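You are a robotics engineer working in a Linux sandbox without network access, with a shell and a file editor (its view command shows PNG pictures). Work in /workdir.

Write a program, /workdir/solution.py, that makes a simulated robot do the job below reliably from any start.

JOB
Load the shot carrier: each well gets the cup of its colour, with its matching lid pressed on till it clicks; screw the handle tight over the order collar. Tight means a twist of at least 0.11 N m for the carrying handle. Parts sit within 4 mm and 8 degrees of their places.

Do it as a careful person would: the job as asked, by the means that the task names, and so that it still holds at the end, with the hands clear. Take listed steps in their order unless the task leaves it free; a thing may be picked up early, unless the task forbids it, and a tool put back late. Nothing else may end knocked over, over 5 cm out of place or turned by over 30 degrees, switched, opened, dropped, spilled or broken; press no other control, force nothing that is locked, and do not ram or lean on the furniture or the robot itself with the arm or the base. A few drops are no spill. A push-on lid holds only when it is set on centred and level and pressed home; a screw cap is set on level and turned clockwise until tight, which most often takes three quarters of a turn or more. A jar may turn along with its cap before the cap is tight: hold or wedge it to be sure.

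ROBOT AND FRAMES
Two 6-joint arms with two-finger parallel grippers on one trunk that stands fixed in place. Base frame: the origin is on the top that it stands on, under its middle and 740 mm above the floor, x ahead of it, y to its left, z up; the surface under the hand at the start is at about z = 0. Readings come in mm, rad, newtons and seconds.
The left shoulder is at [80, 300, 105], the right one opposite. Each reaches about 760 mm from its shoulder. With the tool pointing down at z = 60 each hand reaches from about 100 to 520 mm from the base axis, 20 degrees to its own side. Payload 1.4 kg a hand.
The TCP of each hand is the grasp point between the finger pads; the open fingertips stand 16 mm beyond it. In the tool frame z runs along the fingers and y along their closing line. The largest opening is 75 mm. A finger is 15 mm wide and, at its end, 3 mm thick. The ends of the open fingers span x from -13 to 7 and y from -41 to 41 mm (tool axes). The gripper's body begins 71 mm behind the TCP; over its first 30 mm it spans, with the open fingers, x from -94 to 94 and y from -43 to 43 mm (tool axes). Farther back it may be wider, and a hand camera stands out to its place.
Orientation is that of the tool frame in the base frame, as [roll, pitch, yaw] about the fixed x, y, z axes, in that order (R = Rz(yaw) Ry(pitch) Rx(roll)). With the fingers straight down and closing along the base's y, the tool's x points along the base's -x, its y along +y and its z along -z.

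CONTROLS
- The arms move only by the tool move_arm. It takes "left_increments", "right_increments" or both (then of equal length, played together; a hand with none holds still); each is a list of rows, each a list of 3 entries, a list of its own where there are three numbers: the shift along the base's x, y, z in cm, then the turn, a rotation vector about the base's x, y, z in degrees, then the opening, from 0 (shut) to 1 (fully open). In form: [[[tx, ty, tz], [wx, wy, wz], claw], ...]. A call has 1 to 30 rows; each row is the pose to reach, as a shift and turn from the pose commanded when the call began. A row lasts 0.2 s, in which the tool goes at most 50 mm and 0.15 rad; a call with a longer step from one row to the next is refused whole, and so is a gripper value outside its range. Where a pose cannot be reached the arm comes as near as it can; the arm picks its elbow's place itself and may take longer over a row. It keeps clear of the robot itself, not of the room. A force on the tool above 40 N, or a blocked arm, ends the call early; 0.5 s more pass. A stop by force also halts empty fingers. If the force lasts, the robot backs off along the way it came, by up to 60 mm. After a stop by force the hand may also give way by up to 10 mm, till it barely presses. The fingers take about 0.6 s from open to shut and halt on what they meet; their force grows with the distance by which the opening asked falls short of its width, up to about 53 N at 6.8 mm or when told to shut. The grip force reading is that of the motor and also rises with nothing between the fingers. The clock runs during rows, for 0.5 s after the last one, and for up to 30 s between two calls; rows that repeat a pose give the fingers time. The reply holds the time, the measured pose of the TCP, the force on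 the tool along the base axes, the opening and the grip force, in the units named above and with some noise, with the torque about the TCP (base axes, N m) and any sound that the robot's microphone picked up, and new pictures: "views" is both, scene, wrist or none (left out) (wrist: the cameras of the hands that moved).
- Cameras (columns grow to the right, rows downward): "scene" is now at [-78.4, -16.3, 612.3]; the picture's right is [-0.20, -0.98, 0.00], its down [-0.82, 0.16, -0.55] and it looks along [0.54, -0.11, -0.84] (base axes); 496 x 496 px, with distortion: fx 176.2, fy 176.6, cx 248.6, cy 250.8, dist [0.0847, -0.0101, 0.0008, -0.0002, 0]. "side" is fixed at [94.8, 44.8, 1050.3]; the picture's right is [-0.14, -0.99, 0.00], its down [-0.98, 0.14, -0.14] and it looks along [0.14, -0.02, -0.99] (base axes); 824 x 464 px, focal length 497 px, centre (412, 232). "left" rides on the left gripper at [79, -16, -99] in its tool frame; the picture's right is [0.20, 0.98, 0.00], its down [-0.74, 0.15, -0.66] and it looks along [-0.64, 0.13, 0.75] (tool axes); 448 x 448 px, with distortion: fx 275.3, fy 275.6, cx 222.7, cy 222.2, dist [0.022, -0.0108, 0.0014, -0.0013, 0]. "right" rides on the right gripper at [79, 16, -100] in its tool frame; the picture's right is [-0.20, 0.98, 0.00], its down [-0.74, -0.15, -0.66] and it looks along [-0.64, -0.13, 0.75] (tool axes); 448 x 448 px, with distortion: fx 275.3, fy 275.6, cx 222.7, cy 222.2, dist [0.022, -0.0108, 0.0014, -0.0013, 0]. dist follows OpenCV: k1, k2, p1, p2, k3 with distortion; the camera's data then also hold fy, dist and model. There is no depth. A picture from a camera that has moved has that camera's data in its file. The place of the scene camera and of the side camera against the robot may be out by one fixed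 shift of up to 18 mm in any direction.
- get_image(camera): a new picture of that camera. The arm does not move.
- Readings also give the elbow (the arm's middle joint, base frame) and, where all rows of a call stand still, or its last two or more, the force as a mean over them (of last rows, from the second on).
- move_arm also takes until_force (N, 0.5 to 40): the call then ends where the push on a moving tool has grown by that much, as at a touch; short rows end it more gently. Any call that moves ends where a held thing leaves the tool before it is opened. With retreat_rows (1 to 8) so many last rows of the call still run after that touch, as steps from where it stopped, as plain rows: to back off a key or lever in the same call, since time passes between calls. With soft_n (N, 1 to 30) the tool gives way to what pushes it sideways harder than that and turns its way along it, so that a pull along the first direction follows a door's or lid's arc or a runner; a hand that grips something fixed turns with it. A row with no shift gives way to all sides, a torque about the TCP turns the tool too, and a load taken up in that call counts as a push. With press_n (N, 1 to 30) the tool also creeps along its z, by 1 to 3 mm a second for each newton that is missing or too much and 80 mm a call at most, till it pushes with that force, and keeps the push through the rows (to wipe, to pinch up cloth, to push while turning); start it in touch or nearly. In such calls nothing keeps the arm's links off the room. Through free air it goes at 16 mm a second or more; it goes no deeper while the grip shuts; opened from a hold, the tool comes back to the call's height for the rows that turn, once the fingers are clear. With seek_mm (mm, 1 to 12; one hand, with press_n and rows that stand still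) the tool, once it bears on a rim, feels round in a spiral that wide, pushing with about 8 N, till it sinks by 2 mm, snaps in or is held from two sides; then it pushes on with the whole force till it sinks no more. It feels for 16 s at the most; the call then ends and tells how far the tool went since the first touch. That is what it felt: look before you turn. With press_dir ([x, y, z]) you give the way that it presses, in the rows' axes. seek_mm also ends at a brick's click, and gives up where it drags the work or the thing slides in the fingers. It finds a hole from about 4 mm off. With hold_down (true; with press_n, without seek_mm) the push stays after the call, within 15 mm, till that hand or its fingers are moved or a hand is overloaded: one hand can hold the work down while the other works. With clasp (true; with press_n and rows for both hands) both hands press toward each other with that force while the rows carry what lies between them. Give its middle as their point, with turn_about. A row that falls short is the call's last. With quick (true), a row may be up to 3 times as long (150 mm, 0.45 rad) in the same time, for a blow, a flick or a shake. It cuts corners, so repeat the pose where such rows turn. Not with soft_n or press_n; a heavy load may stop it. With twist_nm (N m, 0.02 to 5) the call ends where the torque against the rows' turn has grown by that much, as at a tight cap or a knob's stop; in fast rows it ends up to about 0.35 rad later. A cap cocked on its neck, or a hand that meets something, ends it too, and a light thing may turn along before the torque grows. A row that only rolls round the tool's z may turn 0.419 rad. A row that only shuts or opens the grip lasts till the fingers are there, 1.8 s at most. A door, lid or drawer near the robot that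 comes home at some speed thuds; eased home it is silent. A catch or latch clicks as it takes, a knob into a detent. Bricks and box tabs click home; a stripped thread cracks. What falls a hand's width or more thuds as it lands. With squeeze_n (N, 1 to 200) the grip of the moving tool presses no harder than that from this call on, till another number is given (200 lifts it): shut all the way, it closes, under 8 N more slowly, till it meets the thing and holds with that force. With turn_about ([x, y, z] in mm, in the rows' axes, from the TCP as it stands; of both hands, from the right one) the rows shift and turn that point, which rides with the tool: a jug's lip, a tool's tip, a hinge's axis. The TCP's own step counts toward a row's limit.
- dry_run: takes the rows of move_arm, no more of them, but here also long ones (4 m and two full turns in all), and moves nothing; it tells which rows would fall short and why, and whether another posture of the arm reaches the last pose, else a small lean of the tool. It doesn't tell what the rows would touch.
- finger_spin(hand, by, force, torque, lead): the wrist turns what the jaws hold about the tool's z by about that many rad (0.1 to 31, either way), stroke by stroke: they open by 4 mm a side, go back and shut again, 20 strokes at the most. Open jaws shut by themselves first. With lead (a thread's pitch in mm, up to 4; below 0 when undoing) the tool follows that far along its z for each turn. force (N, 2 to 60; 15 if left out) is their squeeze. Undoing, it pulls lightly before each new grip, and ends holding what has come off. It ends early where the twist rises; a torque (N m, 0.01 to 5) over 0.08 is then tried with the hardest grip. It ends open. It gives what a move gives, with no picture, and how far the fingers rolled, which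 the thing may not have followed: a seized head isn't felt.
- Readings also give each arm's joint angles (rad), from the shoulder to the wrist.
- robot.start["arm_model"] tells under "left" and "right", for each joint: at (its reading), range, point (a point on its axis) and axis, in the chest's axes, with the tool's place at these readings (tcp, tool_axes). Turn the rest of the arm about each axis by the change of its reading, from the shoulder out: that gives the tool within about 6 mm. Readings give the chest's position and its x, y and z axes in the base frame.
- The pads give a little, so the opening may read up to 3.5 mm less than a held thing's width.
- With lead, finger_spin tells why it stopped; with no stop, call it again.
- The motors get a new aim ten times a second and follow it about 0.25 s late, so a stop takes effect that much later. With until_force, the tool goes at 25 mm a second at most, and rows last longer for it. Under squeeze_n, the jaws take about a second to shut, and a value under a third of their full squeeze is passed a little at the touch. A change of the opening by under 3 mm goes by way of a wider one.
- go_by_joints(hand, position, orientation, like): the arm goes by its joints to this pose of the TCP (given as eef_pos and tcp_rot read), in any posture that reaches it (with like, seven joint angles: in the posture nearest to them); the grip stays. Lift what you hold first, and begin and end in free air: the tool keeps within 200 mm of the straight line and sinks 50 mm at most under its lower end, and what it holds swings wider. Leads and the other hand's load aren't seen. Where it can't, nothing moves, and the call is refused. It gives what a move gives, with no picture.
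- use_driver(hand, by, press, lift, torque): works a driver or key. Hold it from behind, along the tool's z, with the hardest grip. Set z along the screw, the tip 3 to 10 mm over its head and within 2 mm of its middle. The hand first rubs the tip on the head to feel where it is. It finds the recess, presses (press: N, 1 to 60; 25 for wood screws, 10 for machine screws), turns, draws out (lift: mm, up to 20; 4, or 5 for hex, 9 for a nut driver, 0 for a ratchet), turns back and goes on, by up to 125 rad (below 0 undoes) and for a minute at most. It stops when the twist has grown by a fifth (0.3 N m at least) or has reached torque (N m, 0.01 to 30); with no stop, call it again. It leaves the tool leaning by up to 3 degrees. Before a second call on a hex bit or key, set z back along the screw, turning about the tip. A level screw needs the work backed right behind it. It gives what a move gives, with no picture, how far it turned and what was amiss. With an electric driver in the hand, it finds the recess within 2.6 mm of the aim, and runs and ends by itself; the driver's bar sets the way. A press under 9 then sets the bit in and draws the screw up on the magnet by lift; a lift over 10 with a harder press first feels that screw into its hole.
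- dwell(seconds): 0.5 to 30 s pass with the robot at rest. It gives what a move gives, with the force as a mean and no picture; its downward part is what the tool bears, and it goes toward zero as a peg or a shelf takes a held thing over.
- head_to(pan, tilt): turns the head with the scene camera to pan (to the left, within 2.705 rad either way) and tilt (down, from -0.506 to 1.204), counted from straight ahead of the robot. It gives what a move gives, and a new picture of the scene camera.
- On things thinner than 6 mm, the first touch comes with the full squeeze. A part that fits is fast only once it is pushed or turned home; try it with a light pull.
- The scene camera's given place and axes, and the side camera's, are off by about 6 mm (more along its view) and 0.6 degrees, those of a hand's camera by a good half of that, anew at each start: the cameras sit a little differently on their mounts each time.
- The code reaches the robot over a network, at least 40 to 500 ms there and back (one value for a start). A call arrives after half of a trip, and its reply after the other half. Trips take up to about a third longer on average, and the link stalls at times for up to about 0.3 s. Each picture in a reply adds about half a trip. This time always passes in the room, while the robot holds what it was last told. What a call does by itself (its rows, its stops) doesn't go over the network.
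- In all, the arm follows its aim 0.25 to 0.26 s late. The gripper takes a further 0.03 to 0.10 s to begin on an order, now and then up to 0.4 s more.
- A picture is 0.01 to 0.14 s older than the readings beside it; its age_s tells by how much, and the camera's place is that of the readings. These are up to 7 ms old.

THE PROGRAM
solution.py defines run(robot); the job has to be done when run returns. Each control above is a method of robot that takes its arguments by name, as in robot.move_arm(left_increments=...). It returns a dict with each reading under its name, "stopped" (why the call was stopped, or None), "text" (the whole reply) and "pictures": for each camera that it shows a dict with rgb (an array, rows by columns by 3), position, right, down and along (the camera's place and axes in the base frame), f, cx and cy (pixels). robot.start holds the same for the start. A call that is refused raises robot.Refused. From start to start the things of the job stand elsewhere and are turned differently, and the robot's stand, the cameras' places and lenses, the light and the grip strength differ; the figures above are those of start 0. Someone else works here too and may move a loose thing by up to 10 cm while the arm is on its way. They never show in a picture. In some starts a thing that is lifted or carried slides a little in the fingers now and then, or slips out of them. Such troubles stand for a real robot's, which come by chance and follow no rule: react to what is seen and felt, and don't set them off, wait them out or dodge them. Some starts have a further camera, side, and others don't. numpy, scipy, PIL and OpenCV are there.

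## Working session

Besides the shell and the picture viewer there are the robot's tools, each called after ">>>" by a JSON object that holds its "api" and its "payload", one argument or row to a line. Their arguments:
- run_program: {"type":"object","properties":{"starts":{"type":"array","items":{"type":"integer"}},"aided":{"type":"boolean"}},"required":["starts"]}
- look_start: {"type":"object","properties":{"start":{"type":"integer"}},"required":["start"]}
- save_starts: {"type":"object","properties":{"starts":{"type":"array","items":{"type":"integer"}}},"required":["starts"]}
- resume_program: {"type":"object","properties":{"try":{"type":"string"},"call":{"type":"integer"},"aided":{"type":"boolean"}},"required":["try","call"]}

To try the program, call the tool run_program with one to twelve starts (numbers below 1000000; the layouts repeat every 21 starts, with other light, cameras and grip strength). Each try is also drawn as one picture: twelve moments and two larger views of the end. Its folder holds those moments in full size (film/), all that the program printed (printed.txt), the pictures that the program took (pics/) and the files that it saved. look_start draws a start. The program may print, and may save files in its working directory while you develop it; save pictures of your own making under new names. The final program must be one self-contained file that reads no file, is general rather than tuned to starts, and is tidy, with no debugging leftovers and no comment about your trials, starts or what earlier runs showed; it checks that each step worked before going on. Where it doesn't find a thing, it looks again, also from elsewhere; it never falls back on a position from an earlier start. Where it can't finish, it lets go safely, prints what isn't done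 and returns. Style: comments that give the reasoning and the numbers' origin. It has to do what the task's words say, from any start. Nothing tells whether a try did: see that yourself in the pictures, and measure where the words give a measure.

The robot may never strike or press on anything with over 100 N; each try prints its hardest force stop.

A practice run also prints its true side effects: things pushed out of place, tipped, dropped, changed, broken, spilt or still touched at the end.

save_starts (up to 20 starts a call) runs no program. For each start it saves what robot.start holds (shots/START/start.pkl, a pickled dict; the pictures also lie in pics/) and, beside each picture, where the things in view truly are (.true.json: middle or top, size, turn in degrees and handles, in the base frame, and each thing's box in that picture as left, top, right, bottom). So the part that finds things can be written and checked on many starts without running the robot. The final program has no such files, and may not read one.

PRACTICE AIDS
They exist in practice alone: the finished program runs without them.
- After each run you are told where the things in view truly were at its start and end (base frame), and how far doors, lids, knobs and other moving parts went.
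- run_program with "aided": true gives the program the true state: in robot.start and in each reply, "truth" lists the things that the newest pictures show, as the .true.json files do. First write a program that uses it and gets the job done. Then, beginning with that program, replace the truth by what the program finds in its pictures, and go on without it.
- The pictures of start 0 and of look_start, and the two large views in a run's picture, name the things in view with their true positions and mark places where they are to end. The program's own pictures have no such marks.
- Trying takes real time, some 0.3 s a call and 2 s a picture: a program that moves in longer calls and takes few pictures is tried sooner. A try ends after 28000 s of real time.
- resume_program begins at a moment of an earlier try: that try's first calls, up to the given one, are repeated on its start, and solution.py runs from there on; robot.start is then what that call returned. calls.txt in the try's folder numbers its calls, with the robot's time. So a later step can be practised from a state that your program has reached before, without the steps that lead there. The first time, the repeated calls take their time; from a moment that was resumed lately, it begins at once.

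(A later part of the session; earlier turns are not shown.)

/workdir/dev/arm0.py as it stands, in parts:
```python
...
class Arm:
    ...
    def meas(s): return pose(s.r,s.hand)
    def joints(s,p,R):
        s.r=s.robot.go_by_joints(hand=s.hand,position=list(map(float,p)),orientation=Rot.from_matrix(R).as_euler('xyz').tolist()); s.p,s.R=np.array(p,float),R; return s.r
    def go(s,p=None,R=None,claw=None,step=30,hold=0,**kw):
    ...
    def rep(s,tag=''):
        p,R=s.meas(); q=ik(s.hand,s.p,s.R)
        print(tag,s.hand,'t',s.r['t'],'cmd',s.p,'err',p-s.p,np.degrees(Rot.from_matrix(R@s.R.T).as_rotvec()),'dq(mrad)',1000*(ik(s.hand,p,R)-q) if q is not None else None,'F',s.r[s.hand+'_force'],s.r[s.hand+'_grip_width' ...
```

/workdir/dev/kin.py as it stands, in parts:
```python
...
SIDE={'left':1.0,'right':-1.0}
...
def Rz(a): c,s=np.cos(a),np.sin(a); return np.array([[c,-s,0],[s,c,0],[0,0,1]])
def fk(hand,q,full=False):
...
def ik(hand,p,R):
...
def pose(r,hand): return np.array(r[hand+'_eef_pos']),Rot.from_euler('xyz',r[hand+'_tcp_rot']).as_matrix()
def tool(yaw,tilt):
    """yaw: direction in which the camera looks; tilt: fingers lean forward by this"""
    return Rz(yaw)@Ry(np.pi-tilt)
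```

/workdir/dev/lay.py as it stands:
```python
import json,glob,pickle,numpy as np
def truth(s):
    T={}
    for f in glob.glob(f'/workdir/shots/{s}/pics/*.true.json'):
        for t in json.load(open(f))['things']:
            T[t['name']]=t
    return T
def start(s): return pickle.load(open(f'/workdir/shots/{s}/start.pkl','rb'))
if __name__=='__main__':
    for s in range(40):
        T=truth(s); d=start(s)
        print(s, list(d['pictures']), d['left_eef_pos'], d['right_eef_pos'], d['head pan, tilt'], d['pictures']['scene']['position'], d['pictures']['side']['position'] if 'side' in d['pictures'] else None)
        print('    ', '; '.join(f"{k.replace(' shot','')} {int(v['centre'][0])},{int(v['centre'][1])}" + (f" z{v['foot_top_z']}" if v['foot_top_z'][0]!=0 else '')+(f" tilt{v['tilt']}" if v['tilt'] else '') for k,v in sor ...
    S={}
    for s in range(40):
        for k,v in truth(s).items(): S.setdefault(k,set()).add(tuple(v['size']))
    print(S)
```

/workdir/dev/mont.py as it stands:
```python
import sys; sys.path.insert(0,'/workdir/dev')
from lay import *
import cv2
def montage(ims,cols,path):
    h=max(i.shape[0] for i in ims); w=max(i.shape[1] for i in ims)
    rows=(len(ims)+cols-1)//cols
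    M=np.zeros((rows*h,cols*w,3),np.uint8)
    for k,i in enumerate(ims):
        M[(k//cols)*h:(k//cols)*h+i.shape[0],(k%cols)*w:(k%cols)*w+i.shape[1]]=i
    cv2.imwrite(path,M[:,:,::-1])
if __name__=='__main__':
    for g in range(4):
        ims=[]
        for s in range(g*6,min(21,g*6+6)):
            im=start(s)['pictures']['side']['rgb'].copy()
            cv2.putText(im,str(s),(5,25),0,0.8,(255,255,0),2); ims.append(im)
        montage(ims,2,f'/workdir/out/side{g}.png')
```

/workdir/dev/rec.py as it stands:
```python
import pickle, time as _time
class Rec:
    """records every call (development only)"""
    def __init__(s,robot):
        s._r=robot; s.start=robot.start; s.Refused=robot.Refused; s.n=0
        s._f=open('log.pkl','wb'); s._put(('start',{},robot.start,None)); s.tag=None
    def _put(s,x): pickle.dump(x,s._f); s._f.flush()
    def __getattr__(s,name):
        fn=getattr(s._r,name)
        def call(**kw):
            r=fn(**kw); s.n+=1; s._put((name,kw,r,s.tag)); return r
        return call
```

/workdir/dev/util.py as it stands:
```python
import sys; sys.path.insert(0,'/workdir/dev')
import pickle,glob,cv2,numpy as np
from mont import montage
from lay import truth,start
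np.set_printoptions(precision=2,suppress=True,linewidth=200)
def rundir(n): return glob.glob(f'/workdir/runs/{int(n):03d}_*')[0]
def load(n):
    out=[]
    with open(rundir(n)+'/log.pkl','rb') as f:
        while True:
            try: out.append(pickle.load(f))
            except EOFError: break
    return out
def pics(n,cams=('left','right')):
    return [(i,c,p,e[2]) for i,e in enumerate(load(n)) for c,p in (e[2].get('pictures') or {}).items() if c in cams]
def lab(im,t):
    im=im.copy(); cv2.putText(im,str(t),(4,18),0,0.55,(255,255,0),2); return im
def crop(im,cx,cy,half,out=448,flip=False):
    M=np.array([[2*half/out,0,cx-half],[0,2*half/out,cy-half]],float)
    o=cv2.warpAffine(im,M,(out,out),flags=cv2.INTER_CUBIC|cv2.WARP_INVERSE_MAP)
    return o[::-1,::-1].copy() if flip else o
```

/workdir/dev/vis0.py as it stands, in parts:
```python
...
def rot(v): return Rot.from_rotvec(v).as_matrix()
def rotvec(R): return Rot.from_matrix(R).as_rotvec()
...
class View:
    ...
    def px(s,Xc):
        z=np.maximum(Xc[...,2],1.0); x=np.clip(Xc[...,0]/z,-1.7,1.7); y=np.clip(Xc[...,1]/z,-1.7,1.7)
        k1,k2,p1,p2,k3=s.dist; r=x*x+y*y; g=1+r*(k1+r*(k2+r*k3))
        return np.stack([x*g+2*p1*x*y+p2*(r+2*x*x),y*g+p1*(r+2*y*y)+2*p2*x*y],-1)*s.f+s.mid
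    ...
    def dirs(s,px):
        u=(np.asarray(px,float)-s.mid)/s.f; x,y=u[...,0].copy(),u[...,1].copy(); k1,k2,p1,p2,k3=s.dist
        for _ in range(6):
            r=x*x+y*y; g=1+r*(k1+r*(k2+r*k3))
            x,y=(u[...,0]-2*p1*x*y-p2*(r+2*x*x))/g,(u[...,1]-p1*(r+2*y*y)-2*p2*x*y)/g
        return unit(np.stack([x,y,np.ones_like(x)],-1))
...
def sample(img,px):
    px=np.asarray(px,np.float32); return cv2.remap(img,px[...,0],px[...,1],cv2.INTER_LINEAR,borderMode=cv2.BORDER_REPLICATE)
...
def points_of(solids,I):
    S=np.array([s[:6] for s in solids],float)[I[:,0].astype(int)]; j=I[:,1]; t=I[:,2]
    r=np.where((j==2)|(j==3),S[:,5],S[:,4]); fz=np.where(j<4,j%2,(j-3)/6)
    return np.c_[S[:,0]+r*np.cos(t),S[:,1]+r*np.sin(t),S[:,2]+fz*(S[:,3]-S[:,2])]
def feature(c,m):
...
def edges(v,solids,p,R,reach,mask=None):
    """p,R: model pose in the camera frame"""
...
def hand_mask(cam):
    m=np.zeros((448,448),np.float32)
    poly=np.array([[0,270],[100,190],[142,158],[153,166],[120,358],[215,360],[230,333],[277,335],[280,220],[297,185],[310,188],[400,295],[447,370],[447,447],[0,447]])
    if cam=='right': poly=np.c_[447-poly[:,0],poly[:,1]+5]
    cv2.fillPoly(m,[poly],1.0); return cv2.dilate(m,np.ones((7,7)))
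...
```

>>> {"api": "run_program", "payload": {
  "starts": [3,6,20,24],
  "aided": true
}}

```text
start 3: the program ran to its end; ended at 177 s after 80 calls; force stops 0; side effects: none; picture: runs/005_start3/film.png
truly, at the start (base frame, mm): shot carrier middle [286.0, -36.0, 25.0], turned -88.0 degrees; green shot cup middle [149.0, -158.0, 26.0], turned 46.0 degrees; yellow shot cup middle [348.0, 106.0, 26.0], turned -14.0 degrees; red shot cup middle [184.0, 196.0, 26.0], turned -65.0 degrees; order collar middle [480.0, -283.0, 10.0], turned 122.0 degrees; green shot lid middle [423.0, -110.0, 6.0], turned 126.0 degrees; yellow shot lid middle [203.0, 106.0, 6.0], turned -135.0 degrees; red shot lid middle [300.0, -191.0, 6.0], turned -25.0 degrees; carrying handle middle [129.0, 9.0, 52.0], turned 97.0 degrees; blue shot cup middle [370.0, 280.0, 26.0], turned -90.0 degrees; blue shot lid middle [350.0, -280.0, 6.0], turned -90.0 degrees; leaflet middle [598.0, 15.0, 133.0], turned -93.0 degrees
truly, at the end (base frame, mm): shot carrier middle [286.0, -36.0, 25.0], turned -88.0 degrees; green shot cup middle [149.0, -158.0, 26.0], turned 46.0 degrees; yellow shot cup middle [348.0, 106.0, 26.0], turned -14.0 degrees; red shot cup middle [184.0, 196.0, 26.0], turned -65.0 degrees; order collar middle [480.0, -283.0, 10.0], turned 122.0 degrees; green shot lid middle [423.0, -110.0, 6.0], turned 126.0 degrees; yellow shot lid middle [203.0, 106.0, 6.0], turned -135.0 degrees; red shot lid middle [300.0, -191.0, 6.0], turned -25.0 degrees; carrying handle middle [129.0, 9.0, 52.0], turned 97.0 degrees; blue shot cup middle [370.0, 280.0, 26.0], turned -90.0 degrees; blue shot lid middle [350.0, -280.0, 6.0], turned -90.0 degrees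; leaflet middle [598.0, 15.0, 133.0], turned -93.0 degrees
 -0.67 -4.56  2.59] F [4.9, 2.4, 4.0] 75.1 None
 right t 140.6 cmd [166.66 -11.28 182.2 ] err [ 0.34  0.08 -1.1 ] [0.18 0.31 0.02] dq(mrad) [-4.38 -2.53  6.15 -7.36 -6.97 -3.43] F [0.6, -3.6, -3.8] 75.1 None
 right t 143.1 cmd [ 297.56 -192.81  161.06] err [-0.26 -0.39 -0.56] [-0.2   0.09 -0.24] dq(mrad) [ 1.1  -1.58  2.42 -2.27  4.32  5.74] F [-3.5, 1.6, -2.9] 75.1 None
 right t 144.9 cmd [ 205.73 -122.67  164.58] err [-1.83  0.77 -0.68] [0.19 0.36 0.05] dq(mrad) [ 4.57 -2.22  3.67 -1.22 -3.07  7.28] F [2.0, -0.7, 0.0] 75.1 None
 right t 146.8 cmd [222.28 -83.83 174.14] err [-1.38 -0.77 -0.74] [ 0.29  0.03 -0.08] dq(mrad) [ 2.02 -8.53 10.21 -5.13 -1.47  4.04] F [-1.6, -7.3, -6.0] 75.1 None
 right t 150.5 cmd [183.58 -32.32 197.41] err [ 0.42 -0.48  0.29] [0.06 0.15 0.26] dq(mrad) [-4.89 -4.34  2.17 -4.29 -6.32 -9.62] F [2.0, -5.4, -7.0] 75.1 None
 right t 152.5 cmd [118.28 -98.65 176.97] err [1.62 2.25 1.33] [ 0.44  0.01 -0.06] dq(mrad) [ -9.8    0.81  -3.52 -11.52  -2.41 -10.68] F [0.6, 0.7, 2.0] 75.1 None
 right t 155.0 cmd [ 124.84 -170.28  186.86] err [0.46 1.58 0.84] [-0.1  -0.21 -0.13] dq(mrad) [12.33  7.71 -4.26 -2.95 12.18  8.94] F [1.1, -1.1, -4.1] 75.1 None
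 right t 156.9 cmd [ 144.9  -154.11  195.51] err [ 0.4   0.61 -0.41] [-0.3  -0.32  0.21] dq(mrad) [ 8.35  3.32 -0.14 -1.9   8.8   1.21] F [-1.3, -0.2, -2.8] 75.1 None
 right t 158.7 cmd [ 225.32 -134.45  162.96] err [0.08 1.25 0.24] [-0.18  0.14 -0.21] dq(mrad) [ 8.62  2.56 -2.85 -3.12  7.98 11.68] F [-3.1, 1.1, -1.2] 75.1 None
 right t 161.0 cmd [132.02 -75.12 184.35] err [ 0.18 -0.58  0.85] [0.07 0.22 0.21] dq(mrad) [-3.61 -4.91 -0.62 -0.93 -5.22 -8.13] F [4.7, -5.4, -6.2] 75.1 None
 right t 164.0 cmd [ 187.82 -165.97  151.2 ] err [-0.22 -0.03 -1.6 ] [-0.43 -0.34 -0.13] dq(mrad) [12.02 -5.81  7.53 -9.37 14.27 11.16] F [-2.8, 1.5, -3.9] 75.1 None
 right t 166.4 cmd [ 142.97 -167.1   185.5 ] err [ 1.03 -0.2  -0.8 ] [ 0.09 -0.05 -0.05] dq(mrad) [-6.78 -3.99  5.7  -7.46 -0.78 -7.27] F [-0.3, -2.9, -5.2] 75.1 None
 right t 168.9 cmd [247.59 -99.39 196.23] err [-0.59 -0.61 -1.63] [-0.13 -0.08  0.24] dq(mrad) [ 1.39 -3.81 10.16 -5.64  2.16 -3.2 ] F [-5.4, -3.1, -5.9] 75.1 None
 right t 171.3 cmd [194.7  -21.56 179.2 ] err [-0.8  -1.54 -0.1 ] [ 0.08  0.15 -0.21] dq(mrad) [-1.09 -6.85  8.58 -1.45 -2.57  2.86] F [-0.7, -7.2, -4.7] 75.1 None
 right t 173.2 cmd [231.92 -92.15 158.65] err [ 0.18  0.55 -0.15] [-0.08  0.12 -0.02] dq(mrad) [-0.49  4.08 -3.73  1.78 -1.31  0.09] F [-1.0, 1.8, 3.5] 75.1 None

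start 6: the program ran to its end; ended at 156 s after 80 calls; force stops 0; side effects: none; picture: runs/005_start6/film.png
truly, at the start (base frame, mm): shot carrier middle [273.0, 0.0, 25.0], turned 45.0 degrees; green shot cup middle [72.0, 144.0, 26.0], turned 123.0 degrees; yellow shot cup middle [226.0, 195.0, 26.0], turned -153.0 degrees; red shot cup middle [375.0, 190.0, 26.0], turned 138.0 degrees; order collar middle [484.0, -222.0, 10.0], turned 115.0 degrees; green shot lid middle [490.0, -382.0, 6.0], turned -119.0 degrees; yellow shot lid middle [267.0, -191.0, 6.0], turned -163.0 degrees; red shot lid middle [237.0, -329.0, 6.0], turned 25.0 degrees; carrying handle middle [443.0, 99.0, 52.0], turned -93.0 degrees; blue shot cup middle [370.0, 280.0, 26.0], turned -90.0 degrees; blue shot lid middle [350.0, -280.0, 6.0], turned -90.0 degrees; leaflet middle [608.0, 29.0, 133.0], turned -92.0 degrees
truly, at the end (base frame, mm): shot carrier middle [273.0, 0.0, 25.0], turned 45.0 degrees; green shot cup middle [72.0, 144.0, 26.0], turned 123.0 degrees; yellow shot cup middle [226.0, 195.0, 26.0], turned -153.0 degrees; red shot cup middle [375.0, 190.0, 26.0], turned 138.0 degrees; order collar middle [484.0, -222.0, 10.0], turned 115.0 degrees; green shot lid middle [490.0, -382.0, 6.0], turned -119.0 degrees; yellow shot lid middle [267.0, -191.0, 6.0], turned -163.0 degrees; red shot lid middle [237.0, -329.0, 6.0], turned 25.0 degrees; carrying handle middle [443.0, 99.0, 52.0], turned -93.0 degrees; blue shot cup middle [370.0, 280.0, 26.0], turned -90.0 degrees; blue shot lid middle [350.0, -280.0, 6.0], turned -90.0 degrees; leaflet middle [608.0, 29.0, 133.0], turned -92.0 degrees
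 F [-2.4, 3.3, -2.8] 75.0 None
 right t 124.9 cmd [228.9  -38.26 167.4 ] err [-0.8  -1.14 -0.7 ] [ 0.47 -0.11 -0.32] dq(mrad) [ -1.6  -14.01  19.59 -13.79  -2.28   4.27] F [-2.1, -4.5, -3.9] 75.0 None
 right t 126.6 cmd [ 168.08 -108.75  174.01] err [ 0.02 -0.05  0.69] [-0.37  0.26 -0.15] dq(mrad) [ 1.54  6.26 -8.17  7.88  3.3   3.53] F [-3.1, 0.2, 0.6] 75.0 None
 right t 128.8 cmd [153.66  24.72 182.2 ] err [-0.16 -0.82  0.3 ] [ 0.16 -0.16  0.25] dq(mrad) [ 1.31 -7.6   8.6  -6.02  1.54 -4.1 ] F [1.0, -8.6, -6.1] 75.0 None
 right t 131.1 cmd [ 305.16 -129.05  188.23] err [-0.56 -0.25 -1.43] [ 0.08 -0.12 -0.01] dq(mrad) [-0.02 -6.2  12.92 -9.23 -0.22  0.12] F [-5.8, -2.1, -4.2] 75.0 None
 right t 132.6 cmd [ 284.56 -156.81  161.06] err [ 0.64  0.31 -0.86] [-0.29  0.38 -0.25] dq(mrad) [ 2.84  6.84 -3.63 -0.14  4.64  7.77] F [3.3, 0.9, 2.8] 75.0 None
 right t 134.1 cmd [192.73 -86.67 164.58] err [ 0.77 -1.33 -0.68] [-0.03  0.27  0.02] dq(mrad) [-10.96   0.66   0.87   3.49  -9.62  -7.06] F [2.5, 2.2, 2.1] 75.0 None
 right t 135.8 cmd [209.28 -47.83 174.14] err [ 0.92 -0.97 -0.14] [-0.01  0.2   0.09] dq(mrad) [-6.18 -1.69  1.43  0.18 -5.37 -6.7 ] F [-1.9, -6.0, -5.8] 75.0 None
 right t 139.3 cmd [170.58   3.68 197.41] err [ 0.52  0.42 -0.41] [-0.1  -0.01 -0.06] dq(mrad) [-1.33  3.09 -1.43 -0.34  0.17 -0.57] F [1.3, -4.1, -3.7] 75.0 None
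 right t 140.9 cmd [105.28 -62.65 176.97] err [1.82 1.55 2.73] [ 0.75 -0.02 -0.25] dq(mrad) [-7.85 -4.04 -4.72 -7.09  0.35 -4.91] F [0.2, 4.3, 1.2] 75.0 None
 right t 143.2 cmd [ 111.84 -134.28  186.86] err [-0.04  0.98 -1.06] [-0.25 -0.08 -0.11] dq(mrad) [ 6.64  5.68  1.77 -3.02  7.    5.53] F [-1.8, 1.5, -0.8] 75.0 None
 right t 144.9 cmd [ 131.9  -118.11  195.51] err [0.4  0.31 0.69] [ 0.21 -0.36  0.23] dq(mrad) [ 2.1  -2.7  -0.23 -2.89  3.   -3.53] F [-0.9, -1.0, -3.3] 75.0 None
 right t 146.4 cmd [212.32 -98.45 162.96] err [-0.42 -1.05  2.14] [ 0.01 -0.2   0.  ] dq(mrad) [-1.93 -4.85 -5.81  9.37  0.38 -3.19] F [-4.1, 1.3, -1.8] 75.0 None
 right t 148.6 cmd [119.02 -39.12 184.35] err [-0.12  0.52 -1.05] [0.08 0.18 0.12] dq(mrad) [-1.63 -1.23  4.7  -7.42 -3.8  -3.6 ] F [4.8, -5.7, -5.2] 75.0 None
 right t 151.3 cmd [ 174.82 -129.97  151.2 ] err [-0.42  0.27 -2.6 ] [-0.13 -0.13 -0.27] dq(mrad) [  7.95  -5.32  12.73 -13.     8.69  11.17] F [-5.1, 1.7, -3.0] 75.0 None
 right t 153.4 cmd [ 129.97 -131.1   185.5 ] err [-1.07  0.4  -0.7 ] [0.15 0.31 0.18] dq(mrad) [ 1.35 -2.05  2.54 -3.52 -5.64 -0.38] F [4.8, -2.2, -3.0] 75.0 None

start 20: the program ran to its end; ended at 156 s after 80 calls; force stops 0; side effects: none; picture: runs/005_start20/film.png
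truly, at the start (base frame, mm): shot carrier middle [340.0, -49.0, 25.0], turned 162.0 degrees; green shot cup middle [206.0, 273.0, 26.0], turned -6.0 degrees; yellow shot cup middle [377.0, 224.0, 26.0], turned -19.0 degrees; red shot cup middle [506.0, -78.0, 26.0], turned 17.0 degrees; order collar middle [182.0, 29.0, 10.0], turned 170.0 degrees; green shot lid middle [495.0, -194.0, 6.0], turned -157.0 degrees; yellow shot lid middle [319.0, -212.0, 6.0], turned -6.0 degrees; red shot lid middle [206.0, -251.0, 6.0], turned 119.0 degrees; carrying handle middle [488.0, 216.0, 52.0], turned -138.0 degrees; blue shot cup middle [420.0, 330.0, 26.0], turned -90.0 degrees; blue shot lid middle [400.0, -230.0, 6.0], turned -90.0 degrees; leaflet middle [659.0, 60.0, 133.0], turned -90.0 degrees
truly, at the end (base frame, mm): shot carrier middle [340.0, -49.0, 25.0], turned 162.0 degrees; green shot cup middle [206.0, 273.0, 26.0], turned -6.0 degrees; yellow shot cup middle [377.0, 224.0, 26.0], turned -19.0 degrees; red shot cup middle [506.0, -78.0, 26.0], turned 17.0 degrees; order collar middle [182.0, 29.0, 10.0], turned 170.0 degrees; green shot lid middle [495.0, -194.0, 6.0], turned -157.0 degrees; yellow shot lid middle [319.0, -212.0, 6.0], turned -6.0 degrees; red shot lid middle [206.0, -251.0, 6.0], turned 119.0 degrees; carrying handle middle [488.0, 216.0, 52.0], turned -138.0 degrees; blue shot cup middle [420.0, 330.0, 26.0], turned -90.0 degrees; blue shot lid middle [400.0, -230.0, 6.0], turned -90.0 degrees; leaflet middle [659.0, 60.0, 133.0], turned -90.0 degrees
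, -4.4, -2.9] 74.6 None
 right t 123.7 cmd [ 351.56 -205.81  161.06] err [-0.76 -0.09 -0.46] [ 0.05 -0.23 -0.22] dq(mrad) [-0.04 -8.29 10.55 -9.18  0.46  4.79] F [-6.8, 2.1, -6.1] 74.6 None
 right t 125.1 cmd [ 259.73 -135.67  164.58] err [-0.03  0.57  0.72] [ 0.41 -0.01  0.29] dq(mrad) [ -4.11  -1.22   0.07  -1.54 -10.29  -3.91] F [4.9, -0.5, 3.6] 74.6 None
 right t 126.8 cmd [276.28 -96.83 174.14] err [-0.68 -0.87 -0.94] [ 0.37 -0.25  0.28] dq(mrad) [ -0.19 -12.94  17.18 -13.01  -1.77  -4.9 ] F [-2.2, -2.8, -3.7] 74.6 None
 right t 129.2 cmd [ 172.28 -111.65  176.97] err [0.32 2.65 1.33] [0.39 0.06 0.34] dq(mrad) [-1.9   2.93 -5.19 -8.35 -5.56 -7.32] F [1.8, 1.2, 1.6] 74.6 None
 right t 131.6 cmd [ 178.84 -183.28  186.86] err [-0.74 -0.62 -1.16] [-0.04 -0.08 -0.2 ] dq(mrad) [ 4.81 -6.64  6.66 -1.8   6.05  5.91] F [1.1, 0.0, 2.1] 74.6 None
 right t 133.2 cmd [ 198.9  -167.11  195.51] err [-0.3   1.61 -0.21] [-0.03 -0.38  0.16] dq(mrad) [12.96 -1.84  2.78 -6.45  8.37  7.45] F [-0.8, -0.2, -2.3] 74.6 None
 right t 134.6 cmd [ 279.32 -147.45  162.96] err [-0.92 -0.05  1.54] [-0.16  0.16 -0.38] dq(mrad) [ 3.63 -3.69 -4.73  6.21  6.97  9.63] F [0.5, 0.6, 2.6] 74.6 None
 right t 136.7 cmd [186.02 -88.12 184.35] err [-0.02 -0.28 -1.15] [ 0.16 -0.02  0.11] dq(mrad) [-0.54 -5.31  8.91 -8.15 -1.01 -2.89] F [1.9, 1.1, 1.2] 74.6 None
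 right t 139.3 cmd [ 241.82 -178.97  151.2 ] err [-0.92 -1.33 -1.4 ] [-0.42  0.12 -0.04] dq(mrad) [ 0.16 -1.68  3.81  2.99  6.22 -1.78] F [-3.3, 2.1, -4.3] 74.6 None
 right t 141.4 cmd [ 196.97 -180.1   185.5 ] err [ 0.33  1.1  -1.1 ] [ 0.12 -0.1   0.52] dq(mrad) [  0.42  -3.47   7.38 -11.31  -3.02  -9.44] F [2.8, -1.9, -2.9] 74.6 None
 right t 143.6 cmd [ 301.59 -112.39  196.23] err [-0.59  0.99 -0.43] [-0.36 -0.15  0.21] dq(mrad) [ 7.37  1.1  -0.55  0.02  7.29  2.52] F [-5.6, -3.4, -5.9] 74.6 None
 right t 145.7 cmd [248.7  -34.56 179.2 ] err [ 0.9   2.46 -0.3 ] [ 0.44 -0.07 -0.03] dq(mrad) [-0.09  3.54 -4.3  -6.37 -2.83  0.75] F [-1.4, -4.1, -3.1] 74.6 None
 right t 148.9 cmd [296.67 -68.14 162.91] err [ 0.23 -0.16 -1.11] [-0.62 -0.05  0.14] dq(mrad) [ 3.74  5.88 -3.8   4.08  8.76 -1.26] F [1.5, 1.6, 0.3] 74.6 None
 right t 150.5 cmd [214.99  22.99 178.04] err [-1.29 -1.49 -0.94] [ 0.26  0.3  -0.13] dq(mrad) [-0.91 -8.78 12.37 -4.14 -5.34  4.43] F [-1.1, -4.6, -3.8] 74.6 None
 right t 153.4 cmd [271.17 -67.21 181.12] err [-1.97  1.31 -0.12] [0.39 0.04 0.13] dq(mrad) [ 5.05 -5.21  5.81 -5.06 -4.15  3.25] F [-3.8, -5.1, -4.0] 74.6 None

start 24: the program ran to its end; ended at 167 s after 80 calls; force stops 0; side effects: none; picture: runs/005_start24/film.png
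truly, at the start (base frame, mm): shot carrier middle [286.0, -36.0, 25.0], turned -88.0 degrees; green shot cup middle [149.0, -158.0, 26.0], turned 46.0 degrees; yellow shot cup middle [348.0, 106.0, 26.0], turned -14.0 degrees; red shot cup middle [184.0, 196.0, 26.0], turned -65.0 degrees; order collar middle [480.0, -283.0, 10.0], turned 122.0 degrees; green shot lid middle [423.0, -110.0, 6.0], turned 126.0 degrees; yellow shot lid middle [203.0, 106.0, 6.0], turned -135.0 degrees; red shot lid middle [300.0, -191.0, 6.0], turned -25.0 degrees; carrying handle middle [129.0, 9.0, 52.0], turned 97.0 degrees; blue shot cup middle [370.0, 280.0, 26.0], turned -90.0 degrees; blue shot lid middle [350.0, -280.0, 6.0], turned -90.0 degrees; leaflet middle [598.0, 15.0, 133.0], turned -93.0 degrees
truly, at the end (base frame, mm): shot carrier middle [286.0, -36.0, 25.0], turned -88.0 degrees; green shot cup middle [149.0, -158.0, 26.0], turned 46.0 degrees; yellow shot cup middle [348.0, 106.0, 26.0], turned -14.0 degrees; red shot cup middle [184.0, 196.0, 26.0], turned -65.0 degrees; order collar middle [480.0, -283.0, 10.0], turned 122.0 degrees; green shot lid middle [423.0, -110.0, 6.0], turned 126.0 degrees; yellow shot lid middle [203.0, 106.0, 6.0], turned -135.0 degrees; red shot lid middle [300.0, -191.0, 6.0], turned -25.0 degrees; carrying handle middle [129.0, 9.0, 52.0], turned 97.0 degrees; blue shot cup middle [370.0, 280.0, 26.0], turned -90.0 degrees; blue shot lid middle [350.0, -280.0, 6.0], turned -90.0 degrees; leaflet middle [598.0, 15.0, 133.0], turned -93.0 degrees
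2  2.87] F [-4.0, -4.9, -6.3] 75.0 None
 right t 132.3 cmd [166.66 -11.28 182.2 ] err [-0.16 -0.92 -0.7 ] [0.14 0.13 0.17] dq(mrad) [-1.56 -7.02  9.91 -6.88 -3.71 -4.11] F [0.2, -5.9, -4.1] 75.0 None
 right t 134.7 cmd [ 297.56 -192.81  161.06] err [ 0.94  0.51 -0.66] [-0.37  0.01 -0.2 ] dq(mrad) [ 6.32  1.99 -0.42 -6.88  8.48 10.38] F [-6.0, 2.1, -3.6] 75.0 None
 right t 136.4 cmd [ 205.73 -122.67  164.58] err [0.47 0.17 0.72] [0.06 0.03 0.1 ] dq(mrad) [-3.09  2.61 -3.84  1.86 -3.81 -3.31] F [4.8, -1.0, 2.9] 75.0 None
 right t 138.2 cmd [222.28 -83.83 174.14] err [-0.18 -0.07 -0.54] [ 0.22 -0.2   0.17] dq(mrad) [ 1.37 -6.09  8.37 -7.73  0.93 -2.  ] F [-0.6, -4.7, -3.5] 75.0 None
 right t 141.7 cmd [183.58 -32.32 197.41] err [ 0.92  0.72 -0.11] [ 0.33 -0.07  0.12] dq(mrad) [ -3.63  -3.63   5.63 -12.11  -2.22  -6.83] F [-0.2, -1.2, -0.3] 75.0 None
 right t 143.5 cmd [118.28 -98.65 176.97] err [0.72 1.45 0.63] [ 0.37 -0.04 -0.31] dq(mrad) [-2.97  2.   -2.14 -4.71  1.79  2.42] F [2.0, -1.0, -1.3] 75.0 None
 right t 146.0 cmd [ 124.84 -170.28  186.86] err [-0.24  1.78 -0.26] [-0.16 -0.21 -0.35] dq(mrad) [25.49  6.51  0.31 -4.85 22.88 22.37] F [-2.7, 2.8, 2.7] 75.0 None
 right t 147.7 cmd [ 144.9  -154.11  195.51] err [ 1.    1.11 -1.01] [ 0.15 -0.22  0.2 ] dq(mrad) [-0.23 -0.25  5.55 -9.5   0.   -4.06] F [-4.3, -1.2, -4.2] 75.0 None
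 right t 149.3 cmd [ 225.32 -134.45  162.96] err [ 0.08 -1.05  1.94] [-0.27 -0.27 -0.05] dq(mrad) [-0.38 -1.73 -8.55 10.01  5.48 -3.53] F [0.6, 2.3, 3.2] 75.0 None
 right t 151.5 cmd [132.02 -75.12 184.35] err [-0.52 -1.08 -0.95] [ 0.09 -0.05  0.1 ] dq(mrad) [ 3.16 -6.2   8.65 -2.89  1.16  1.63] F [3.0, -3.2, -4.8] 75.0 None
 right t 154.3 cmd [ 187.82 -165.97  151.2 ] err [-0.62  0.37 -0.7 ] [-0.32 -0.21  0.09] dq(mrad) [11.57 -3.27  3.11 -4.62  9.93  7.82] F [1.8, -0.4, 0.5] 75.0 None
 right t 156.5 cmd [ 142.97 -167.1   185.5 ] err [ 0.23  1.   -0.1 ] [0.32 0.09 0.22] dq(mrad) [-3.62 -3.27  2.04 -8.79 -3.81 -8.02] F [3.4, -1.0, -0.1] 75.0 None
 right t 158.9 cmd [247.59 -99.39 196.23] err [-0.99 -1.11 -0.93] [ 0.06 -0.56  0.07] dq(mrad) [  2.35 -13.86  17.24 -11.76   5.42   0.14] F [-3.5, -1.9, -3.6] 75.0 None
 right t 161.1 cmd [194.7  -21.56 179.2 ] err [ 0.7  -0.54 -0.6 ] [ 0.44  0.19 -0.4 ] dq(mrad) [-6.03 -6.38  9.28 -8.48 -5.75  1.65] F [0.6, -2.4, -2.3] 75.0 None
 right t 162.9 cmd [231.92 -92.15 158.65] err [-1.02  0.35 -1.35] [-0.08  0.29 -0.02] dq(mrad) [ 1.56  2.49  1.93 -0.26 -3.68  2.6 ] F [1.8, 6.9, 3.7] 75.0 None
```

```bash
ls /workdir/runs
```

```text
002_start1
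004_start0
005_start20
005_start24
005_start3
005_start6
```

```bash
cd /workdir/dev; sed -i 's|^def rundir.*|def rundir(n):\n    a=str(n).split(":"); return sorted(glob.glob(f"/workdir/runs/{int(a[0]):03d}_"+(f"start{a[1]}" if len(a)>1 else "*")))[0]|' util.py; cat > t4.py <<'E'
from util import *
from vis0 import *
import vis0
from kin import *
from scipy.optimize import least_squares
def carrier(g):
    hd,ch,Rw,ro,ri,ht=g
    S=[(0,0,0,hd-ch,79,0,'dark'),(0,0,hd-ch,hd,79-ch,0,'dark'),(0,0,hd,49,4,0,'steel')]
    for m,a in (('yellow',90),('red',210),('green',330)):
        S.append((Rw*np.cos(np.radians(a)),Rw*np.sin(np.radians(a)),hd,ht,ro,ri,m))
    return S
def fit(v,S,p,R,mask,reaches=(20,12,8,5,3,2)):
    for reach in reaches:
        I,e,n=edges(v,S,p,R,reach,mask); X=points_of(S,I)
        f=lambda x:((v.px(X@(rot(x[3:]/50)@R).T+p+x[:3])-e)*n).sum(1)
        x=least_squares(lambda x:np.r_[f(x),x*0.05*reach],np.zeros(6),loss='soft_l1' if reach>4 else 'cauchy',f_scale=reach/5).x
        res=f(x); p,R=p+x[:3],rot(x[3:]/50)@R
    return p,R,I,e,n,res
def coarse(v,S,p,R):
    sc=0; g=np.stack(np.meshgrid(np.arange(-50,51,2.),np.arange(-50,51,2.)),-1).reshape(-1,1,2); a=np.linspace(0,6.28,24)
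    for x,y,z0,z1,r,ri,m in S[3:]:
        F=cv2.GaussianBlur(feature(v.rgb,m).astype(np.float32),(0,0),1.5)
        for rr,z,w in ((24,z1-3,1),(10,z1-6,-0.7),(34,z1-6,-0.3)):
            u=v.px(np.c_[x+rr*np.cos(a),y+rr*np.sin(a),0*a+z]@R.T+p); sc=sc+w*sample(F,u[None]+g).mean(1)
    d=g[sc.argmax(),0]; u=v.px(p); a,b=v.dirs(u),v.dirs(u+d); D=rot(np.cross(a,b)); return D@p,D@R
if __name__=='__main__':
    g=np.array([15.7,2,50.1,26.4,21.6,31.3]); data={}
    for s in (3,6,20,24):
        T=truth(s)['shot carrier']; c=np.r_[T['centre'][:2],0]; Rt=Rz(np.radians(T['yaw'])); prev={}
        for i,e in enumerate(load(f'5:{s}')):
            if isinstance(e[3],tuple):
                for h,pic in e[2]['pictures'].items():
                    v=View(pic); p,R=coarse(v,carrier(g),v.R.T@(c-v.c),v.R.T@Rt)
                    p,R,I,ed,n,res=fit(v,carrier(g),p,R,hand_mask(h),(6,4,3,2,2))
                    v.rgb=None
                    data.setdefault((s,h),[]).append(dict(i=i,p=p,R=R,I=I,e=ed,n=n,res=res,v=v,tp=pose(e[2],h),cmd=e[3],prev=pose(prev,h)))
            prev=e[2]
        for h in SIDE: print(s,h,[f"{len(d['res'])}/{np.median(np.abs(d['res'])):.2f}" for d in data[s,h]][:12])
    pickle.dump(data,open('../out/cal.pkl','wb'))
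E
python3 t4.py; cat > t5.py <<'E'
from t4 import *
data=pickle.load(open('../out/cal.pkl','rb'))
def grav(h,q):
    # gravity lever arms (mm) for the joints, rough masses
    def U(q):
        p,R,sh,el,w4,w5=fk(h,q,True)
        return 9.81e-3*(1.2*(sh[2]+el[2])/2+0.9*(el[2]+w4[2])/2+0.45*(w4[2]+w5[2])/2+0.35*w5[2]+0.8*(w5+R@[10,0,80])[2])
    return np.array([-(U(q+1e-4*np.eye(6)[k])-U(q))/1e-4 for k in range(6)])
for key,D in data.items():
    s,h=key; T=truth(s)['shot carrier']; c=np.r_[T['centre'][:2],0]; yaw=np.radians(T['yaw'])
    D=[d for d in D if np.median(np.abs(d['res']))<0.35 and len(d['res'])>200]
    for d in D:
        d['q']=ik(h,*d['tp']); d['g']=grav(h,d['q']); tp,tR=d['tp']; d['mount']=(tR.T@(d['v'].c-tp),tR.T@d['v'].R); d['dir']=np.tanh((d['q']-ik(h,*d['prev']))/0.02)
        d['X']=points_of(carrier([15.7,2,50.1,26.4,21.6,31.3]),d['I'])
        f=lambda x:((d['v'].px(d['X']@(rot(x[3:])@d['R']).T+d['p']+x[:3])-d['e'])*d['n']).sum(1)
        J=np.array([(f(1e-5*np.eye(6)[k])-f(np.zeros(6)))/1e-5 for k in range(6)]).T; d['W']=np.linalg.cholesky(J.T@J/len(J)).T
    if s==3: print(np.mean([d['mount'][0] for d in D],0),np.round(np.mean([d['mount'][1] for d in D],0),4).tolist())
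    def resid(x,raw=False):
        out=[]
        for d in D:
            p,R=fk(h,d['q']+x[:6]/57.3+x[12:18]*d['g']/57.3+x[18:24]*np.tanh(d['g']/0.05)/57.3+x[27:33]*d['dir']/57.3)
            b=np.array([60,300*SIDE[h],0]); B=rot(np.r_[x[33:35],0]/57.3); p,R=b+B@(p-b)+[0,0,x[35]],B@R
            cp=p+R@(d['mount'][0]+x[6:9]); cR=R@rot(x[9:12]/57.3)@d['mount'][1]
            r=np.r_[cR.T@(c+np.r_[x[24:26],0]-cp)-d['p'],rotvec(cR.T@Rz(yaw+x[26]/57.3)@d['R'].T)]
            out.append(r*[1,1,1,57.3,57.3,57.3] if raw else np.r_[r[:2]/0.5,r[2]/0.7,r[3:]*57.3/0.25])
        return np.array(out)
    for name,sig in (('off',[3]*6+[3]*3+[.5]*3+[1e-3]*12+[.3]*3+[1e-3]*9),('flex',[3]*6+[3]*3+[.5]*3+[1]*6+[1e-3]*6+[.3]*3+[1e-3]*9),('play',[3]*6+[3]*3+[.5]*3+[1]*12+[.3]*3+[1e-3]*9),('dir',[3]*6+[3]*3+[.5]*3+[1]*12+[.3]*3+[1]*6+[1,1,3])):
        sig=np.array(sig); r=least_squares(lambda x:np.r_[resid(x*sig).ravel(),x],np.zeros(36),loss='soft_l1',f_scale=2,max_nfev=15); x=r.x*sig
        print(key,len(D),name,'rms',np.sqrt((resid(x,1)**2).mean(0)))
        if name=='play': print('   off',x[:6],'cam',x[6:12],'\n   flex',x[12:18],'play',x[18:24])
        if name=='dir': print('   dir',x[27:33],x[33:])
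E
python3 t5.py
```

```text
3 left ['454/0.28', '471/0.33', '361/0.32', '419/0.31', '505/0.29', '445/0.32', '425/0.32', '436/0.31', '478/0.31', '517/0.33', '514/0.30', '528/0.29']
3 right ['397/0.20', '469/0.31', '462/0.32', '444/0.28', '463/0.26', '442/0.26', '434/0.38', '464/0.30', '483/0.25', '446/0.34', '508/0.33', '501/0.29']
6 left ['482/0.27', '487/0.29', '387/0.37', '474/0.28', '488/0.28', '449/0.24', '441/0.30', '387/0.28', '504/0.30', '471/0.29', '511/0.33', '446/0.23']
6 right ['387/0.40', '438/0.32', '497/0.36', '453/0.38', '455/0.42', '414/0.30', '479/0.36', '488/0.27', '452/0.30', '437/0.29', '467/0.35', '387/0.34']
20 left ['416/0.31', '473/0.34', '381/0.32', '443/0.32', '498/0.29', '500/0.29', '429/0.32', '434/0.26', '414/0.31', '431/0.31', '488/0.30', '510/0.34']
20 right ['328/0.28', '457/0.33', '434/0.28', '418/0.31', '385/0.47', '455/0.32', '406/0.32', '414/0.33', '413/0.30', '493/0.35', '457/0.33', '448/0.34']
24 left ['467/0.32', '473/0.32', '362/0.31', '429/0.30', '505/0.31', '459/0.29', '424/0.33', '431/0.35', '478/0.30', '517/0.32', '523/0.35', '523/0.35']
24 right ['385/0.20', '472/0.31', '452/0.30', '442/0.30', '477/0.24', '460/0.25', '438/0.29', '468/0.30', '474/0.26', '444/0.32', '505/0.30', '501/0.28']
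[  77.73  -15.76 -100.23] [[0.2018, -0.7385, -0.6433], [0.9794, 0.1525, 0.1321], [0.0005, -0.6567, 0.7541]]
(3, 'left') 29 off rms [0.78 0.65 0.75 0.32 0.3  0.26]
(3, 'left') 29 flex rms [0.76 0.64 0.72 0.31 0.29 0.26]
(3, 'left') 29 play rms [0.76 0.61 0.68 0.3  0.28 0.25]
   off [-1.71  0.26  1.08  0.31 -2.16 -0.81] cam [-0.09 -0.48  0.16 -0.12  0.33  0.06] 
   flex [-0.    0.01 -0.07  0.22  0.01  0.02] play [0.   0.03 0.12 0.28 0.01 0.36]
(3, 'left') 29 dir rms [0.39 0.31 0.45 0.16 0.21 0.14]
   dir [-0.11 -0.05 -0.02 -0.01 -0.09 -0.02] [-0.09 -0.79  1.19]
[ 79.19  16.51 -99.2 ] [[-0.2039, -0.7385, -0.6426], [0.979, -0.1533, -0.1344], [0.0007, -0.6565, 0.7543]]
(3, 'right') 30 off rms [0.71 0.87 0.43 0.26 0.17 0.25]
(3, 'right') 30 flex rms [0.65 0.78 0.39 0.3  0.17 0.22]
(3, 'right') 30 play rms [0.53 0.56 0.4  0.29 0.17 0.21]
   off [ 0.42 -0.38  0.32 -0.5   1.8   4.31] cam [ 2.01  1.27 -1.69  0.29 -0.51  0.06] 
   flex [-0.    0.05 -0.05  0.32 -0.11  0.  ] play [-0.    0.33  0.04  0.18  0.13  0.07]
(3, 'right') 30 dir rms [0.41 0.25 0.41 0.19 0.1  0.13]
   dir [-0.11 -0.03 -0.01 -0.03 -0.07 -0.04] [ 0.04 -0.85  0.87]
(6, 'left') 29 off rms [1.16 1.07 0.82 0.53 0.41 0.35]
(6, 'left') 29 flex rms [1.26 1.03 0.83 0.53 0.4  0.36]
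(6, 'left') 29 play rms [1.2  1.07 0.79 0.52 0.4  0.38]
   off [ 0.87 -0.96  2.84 -4.37 -1.97  0.67] cam [-2.1  -2.98 -5.94 -0.25 -0.41  0.18] 
   flex [-0.    0.11 -0.21  0.34 -0.52  0.03] play [ 0.   -0.11  0.29  0.01  0.16  0.35]
(6, 'left') 29 dir rms [1.03 0.58 0.74 0.15 0.23 0.16]
   dir [-0.1   0.06  0.04  0.01 -0.04 -0.06] [ 0.25 -1.28 -0.05]
(6, 'right') 13 off rms [1.26 1.   0.56 0.37 0.35 0.25]
(6, 'right') 13 flex rms [1.1  0.55 0.48 0.38 0.37 0.17]
(6, 'right') 13 play rms [1.13 0.53 0.51 0.37 0.35 0.17]
   off [-0.37  0.23 -1.26  0.82  1.83  2.13] cam [ 0.54  3.36  0.41  0.02  0.28 -0.12] 
   flex [ 0.   -0.04  0.23  0.46  0.01  0.01] play [-0.    0.03 -0.14  0.09  0.12  0.22]
(6, 'right') 13 dir rms [0.78 0.49 0.44 0.25 0.28 0.14]
   dir [-0.16 -0.1  -0.07 -0.06 -0.24 -0.15] [-0.18 -0.55 -3.81]
(20, 'left') 30 off rms [0.92 0.84 0.81 0.39 0.24 0.28]
(20, 'left') 30 flex rms [1.02 0.87 0.74 0.39 0.23 0.28]
(20, 'left') 30 play rms [1.   0.86 0.72 0.38 0.25 0.26]
   off [-0.55  1.45 -2.49  2.78  2.7   1.69] cam [-0.96 -2.38  4.7  -0.33  0.17  0.11] 
   flex [ 0.   -0.05  0.3   0.26 -0.1   0.01] play [-0.    0.16 -0.26 -0.04  0.1   0.21]
(20, 'left') 30 dir rms [0.82 0.55 0.61 0.19 0.17 0.2 ]
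   dir [-0.11 -0.02  0.   -0.05 -0.13 -0.09] [1.56 0.32 1.96]
(20, 'right') 24 off rms [0.98 1.   0.66 0.28 0.44 0.22]
(20, 'right') 24 flex rms [1.06 1.   0.6  0.31 0.43 0.27]
(20, 'right') 24 play rms [1.08 0.99 0.62 0.3  0.43 0.3 ]
   off [ 1.19 -1.32  2.98 -3.65  0.51 -0.47] cam [ 4.66 -0.27 -1.2   0.47 -0.34  0.03] 
   flex [-0.    0.13 -0.36  0.58  0.23  0.03] play [ 0.   -0.14  0.3  -0.24  0.12  0.3 ]
(20, 'right') 24 dir rms [0.97 0.53 0.76 0.23 0.26 0.24]
   dir [-0.14 -0.07 -0.07 -0.09 -0.27 -0.1 ] [ 0.82 -1.99 -4.25]
(24, 'left') 26 off rms [0.81 0.86 0.93 0.27 0.25 0.26]
(24, 'left') 26 flex rms [0.83 0.85 0.82 0.26 0.25 0.23]
(24, 'left') 26 play rms [0.84 0.83 0.78 0.25 0.25 0.21]
   off [-1.73  0.63 -0.35  0.74 -2.03 -0.64] cam [-1.04 -1.35  1.43 -0.46 -0.2   0.11] 
   flex [0.   0.   0.09 0.27 0.31 0.02] play [-0.    0.07 -0.04  0.25  0.09  0.19]
(24, 'left') 26 dir rms [0.49 0.7  0.56 0.17 0.19 0.15]
   dir [-0.11 -0.04 -0.03 -0.03 -0.11 -0.  ] [ 0.2  -0.61 -0.49]
(24, 'right') 32 off rms [0.78 0.9  0.61 0.29 0.22 0.27]
(24, 'right') 32 flex rms [0.76 0.73 0.57 0.32 0.21 0.22]
(24, 'right') 32 play rms [0.73 0.62 0.6  0.3  0.22 0.21]
   off [ 0.41 -0.44  0.52 -0.62  1.83  4.09] cam [-1.91  0.15 -0.01 -0.03 -0.59  0.08] 
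   flex [ 0.    0.07 -0.05  0.33  0.3  -0.  ] play [-0.    0.23  0.06  0.14  0.08 -0.03]
(24, 'right') 32 dir rms [0.55 0.31 0.61 0.23 0.13 0.13]
   dir [-0.15  0.01  0.01 -0.05 -0.14 -0.11] [ 0.11 -0.79  0.61]
```

```bash
cd /workdir; cat >> dev/rec.py <<'E'
_out=open('out.txt','w')
def print(*a,**k):
    _out.write(' '.join(str(x) for x in a)+'\n'); _out.flush()
E
cat > dev/x3.py <<'E'
def run(robot):
    robot=Rec(robot); rng=np.random.default_rng(1)
    L,Rr=Arm(robot,'left'),Arm(robot,'right')
    Rr.joints([300,-100,150],tool(0,0)); L.joints([300,200,260],tool(0,np.radians(50)))
    L.go([310,110,230],tool(np.radians(-90),np.radians(60)),views='wrist'); L.rep()
    Rr.go(R=tool(np.radians(90),0)); L.go(views='wrist')
    L.go([300,300,200],tool(0,np.radians(30)))
    Rr.go([400,-200,120],tool(0.3,np.radians(20)))
    Rr.go([330,-200,70]); Rr.rep()
    for ax in range(3):
        for sg in (1,-1):
            for k in range(6):
                Rr.go(Rr.p+0.5*sg*np.eye(3)[ax]); print(ax,sg,Rr.p,Rr.meas()[0],Rr.r['right_force'])
    print('hold')
    for k in range(4):
        Rr.go(Rr.p+rng.uniform(-10,10,3)); print(Rr.meas()[0]-Rr.p)
        Rr.go(hold=10); print('  ',Rr.meas()[0]-Rr.p)
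    Rr.go(claw=0,hold=2)
    for f in (3,6,10):
        Rr.go([330,-200,50]); Rr.rep()
        Rr.go([330,-200,0],until_force=f,step=2); Rr.rep(f); 
    print(Rr.r['text'])
    for k in range(8):
        Rr.go(Rr.p-[0,0,2]); Rr.rep()
    Rr.go([330,-200,25]); Rr.rep()
    Rr.go(hold=15,press_n=10); Rr.rep('press'); print(Rr.r['text'])
    Rr.go(); Rr.rep('after')
    Rr.go(Rr.p+[0,0,30]); Rr.rep('up')
    print([k for k in Rr.r])
E
cat dev/kin.py dev/rec.py dev/arm0.py dev/x3.py > solution.py
```

```text
(no output)
```

>>> {"api": "run_program", "payload": {
  "starts": [0],
  "aided": true
}}

```text
start 0: the program ran to its end; ended at 88 s after 71 calls; force stops 0; side effects: none; picture: runs/006_start0/film.png
truly, at the start (base frame, mm): shot carrier middle [400.0, -102.0, 25.0], turned -70.0 degrees; green shot cup middle [301.0, 46.0, 26.0], turned 18.0 degrees; yellow shot cup middle [203.0, 221.0, 26.0], turned -10.0 degrees; red shot cup middle [218.0, -145.0, 26.0], turned 55.0 degrees; order collar middle [402.0, -263.0, 10.0], turned -35.0 degrees; green shot lid middle [426.0, -465.0, 6.0], turned -27.0 degrees; yellow shot lid middle [207.0, 45.0, 6.0], turned -46.0 degrees; red shot lid middle [588.0, -286.0, 6.0], turned 3.0 degrees; carrying handle middle [248.0, -291.0, 52.0], turned 93.0 degrees; blue shot cup middle [420.0, 230.0, 26.0], turned -90.0 degrees; blue shot lid middle [400.0, -330.0, 6.0], turned -90.0 degrees; leaflet middle [644.0, 41.0, 133.0], turned -91.0 degrees
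truly, at the end (base frame, mm): shot carrier middle [400.0, -102.0, 25.0], turned -70.0 degrees; green shot cup middle [301.0, 46.0, 26.0], turned 18.0 degrees; yellow shot cup middle [203.0, 221.0, 26.0], turned -10.0 degrees; red shot cup middle [218.0, -145.0, 26.0], turned 55.0 degrees; order collar middle [402.0, -263.0, 10.0], turned -35.0 degrees; green shot lid middle [426.0, -465.0, 6.0], turned -27.0 degrees; yellow shot lid middle [207.0, 45.0, 6.0], turned -46.0 degrees; red shot lid middle [588.0, -286.0, 6.0], turned 3.0 degrees; carrying handle middle [248.0, -291.0, 52.0], turned 93.0 degrees; blue shot lid middle [400.0, -330.0, 6.0], turned -90.0 degrees; blue shot cup middle [420.0, 230.0, 26.0], turned -90.0 degrees; leaflet middle [644.0, 41.0, 133.0], turned -91.0 degrees
```

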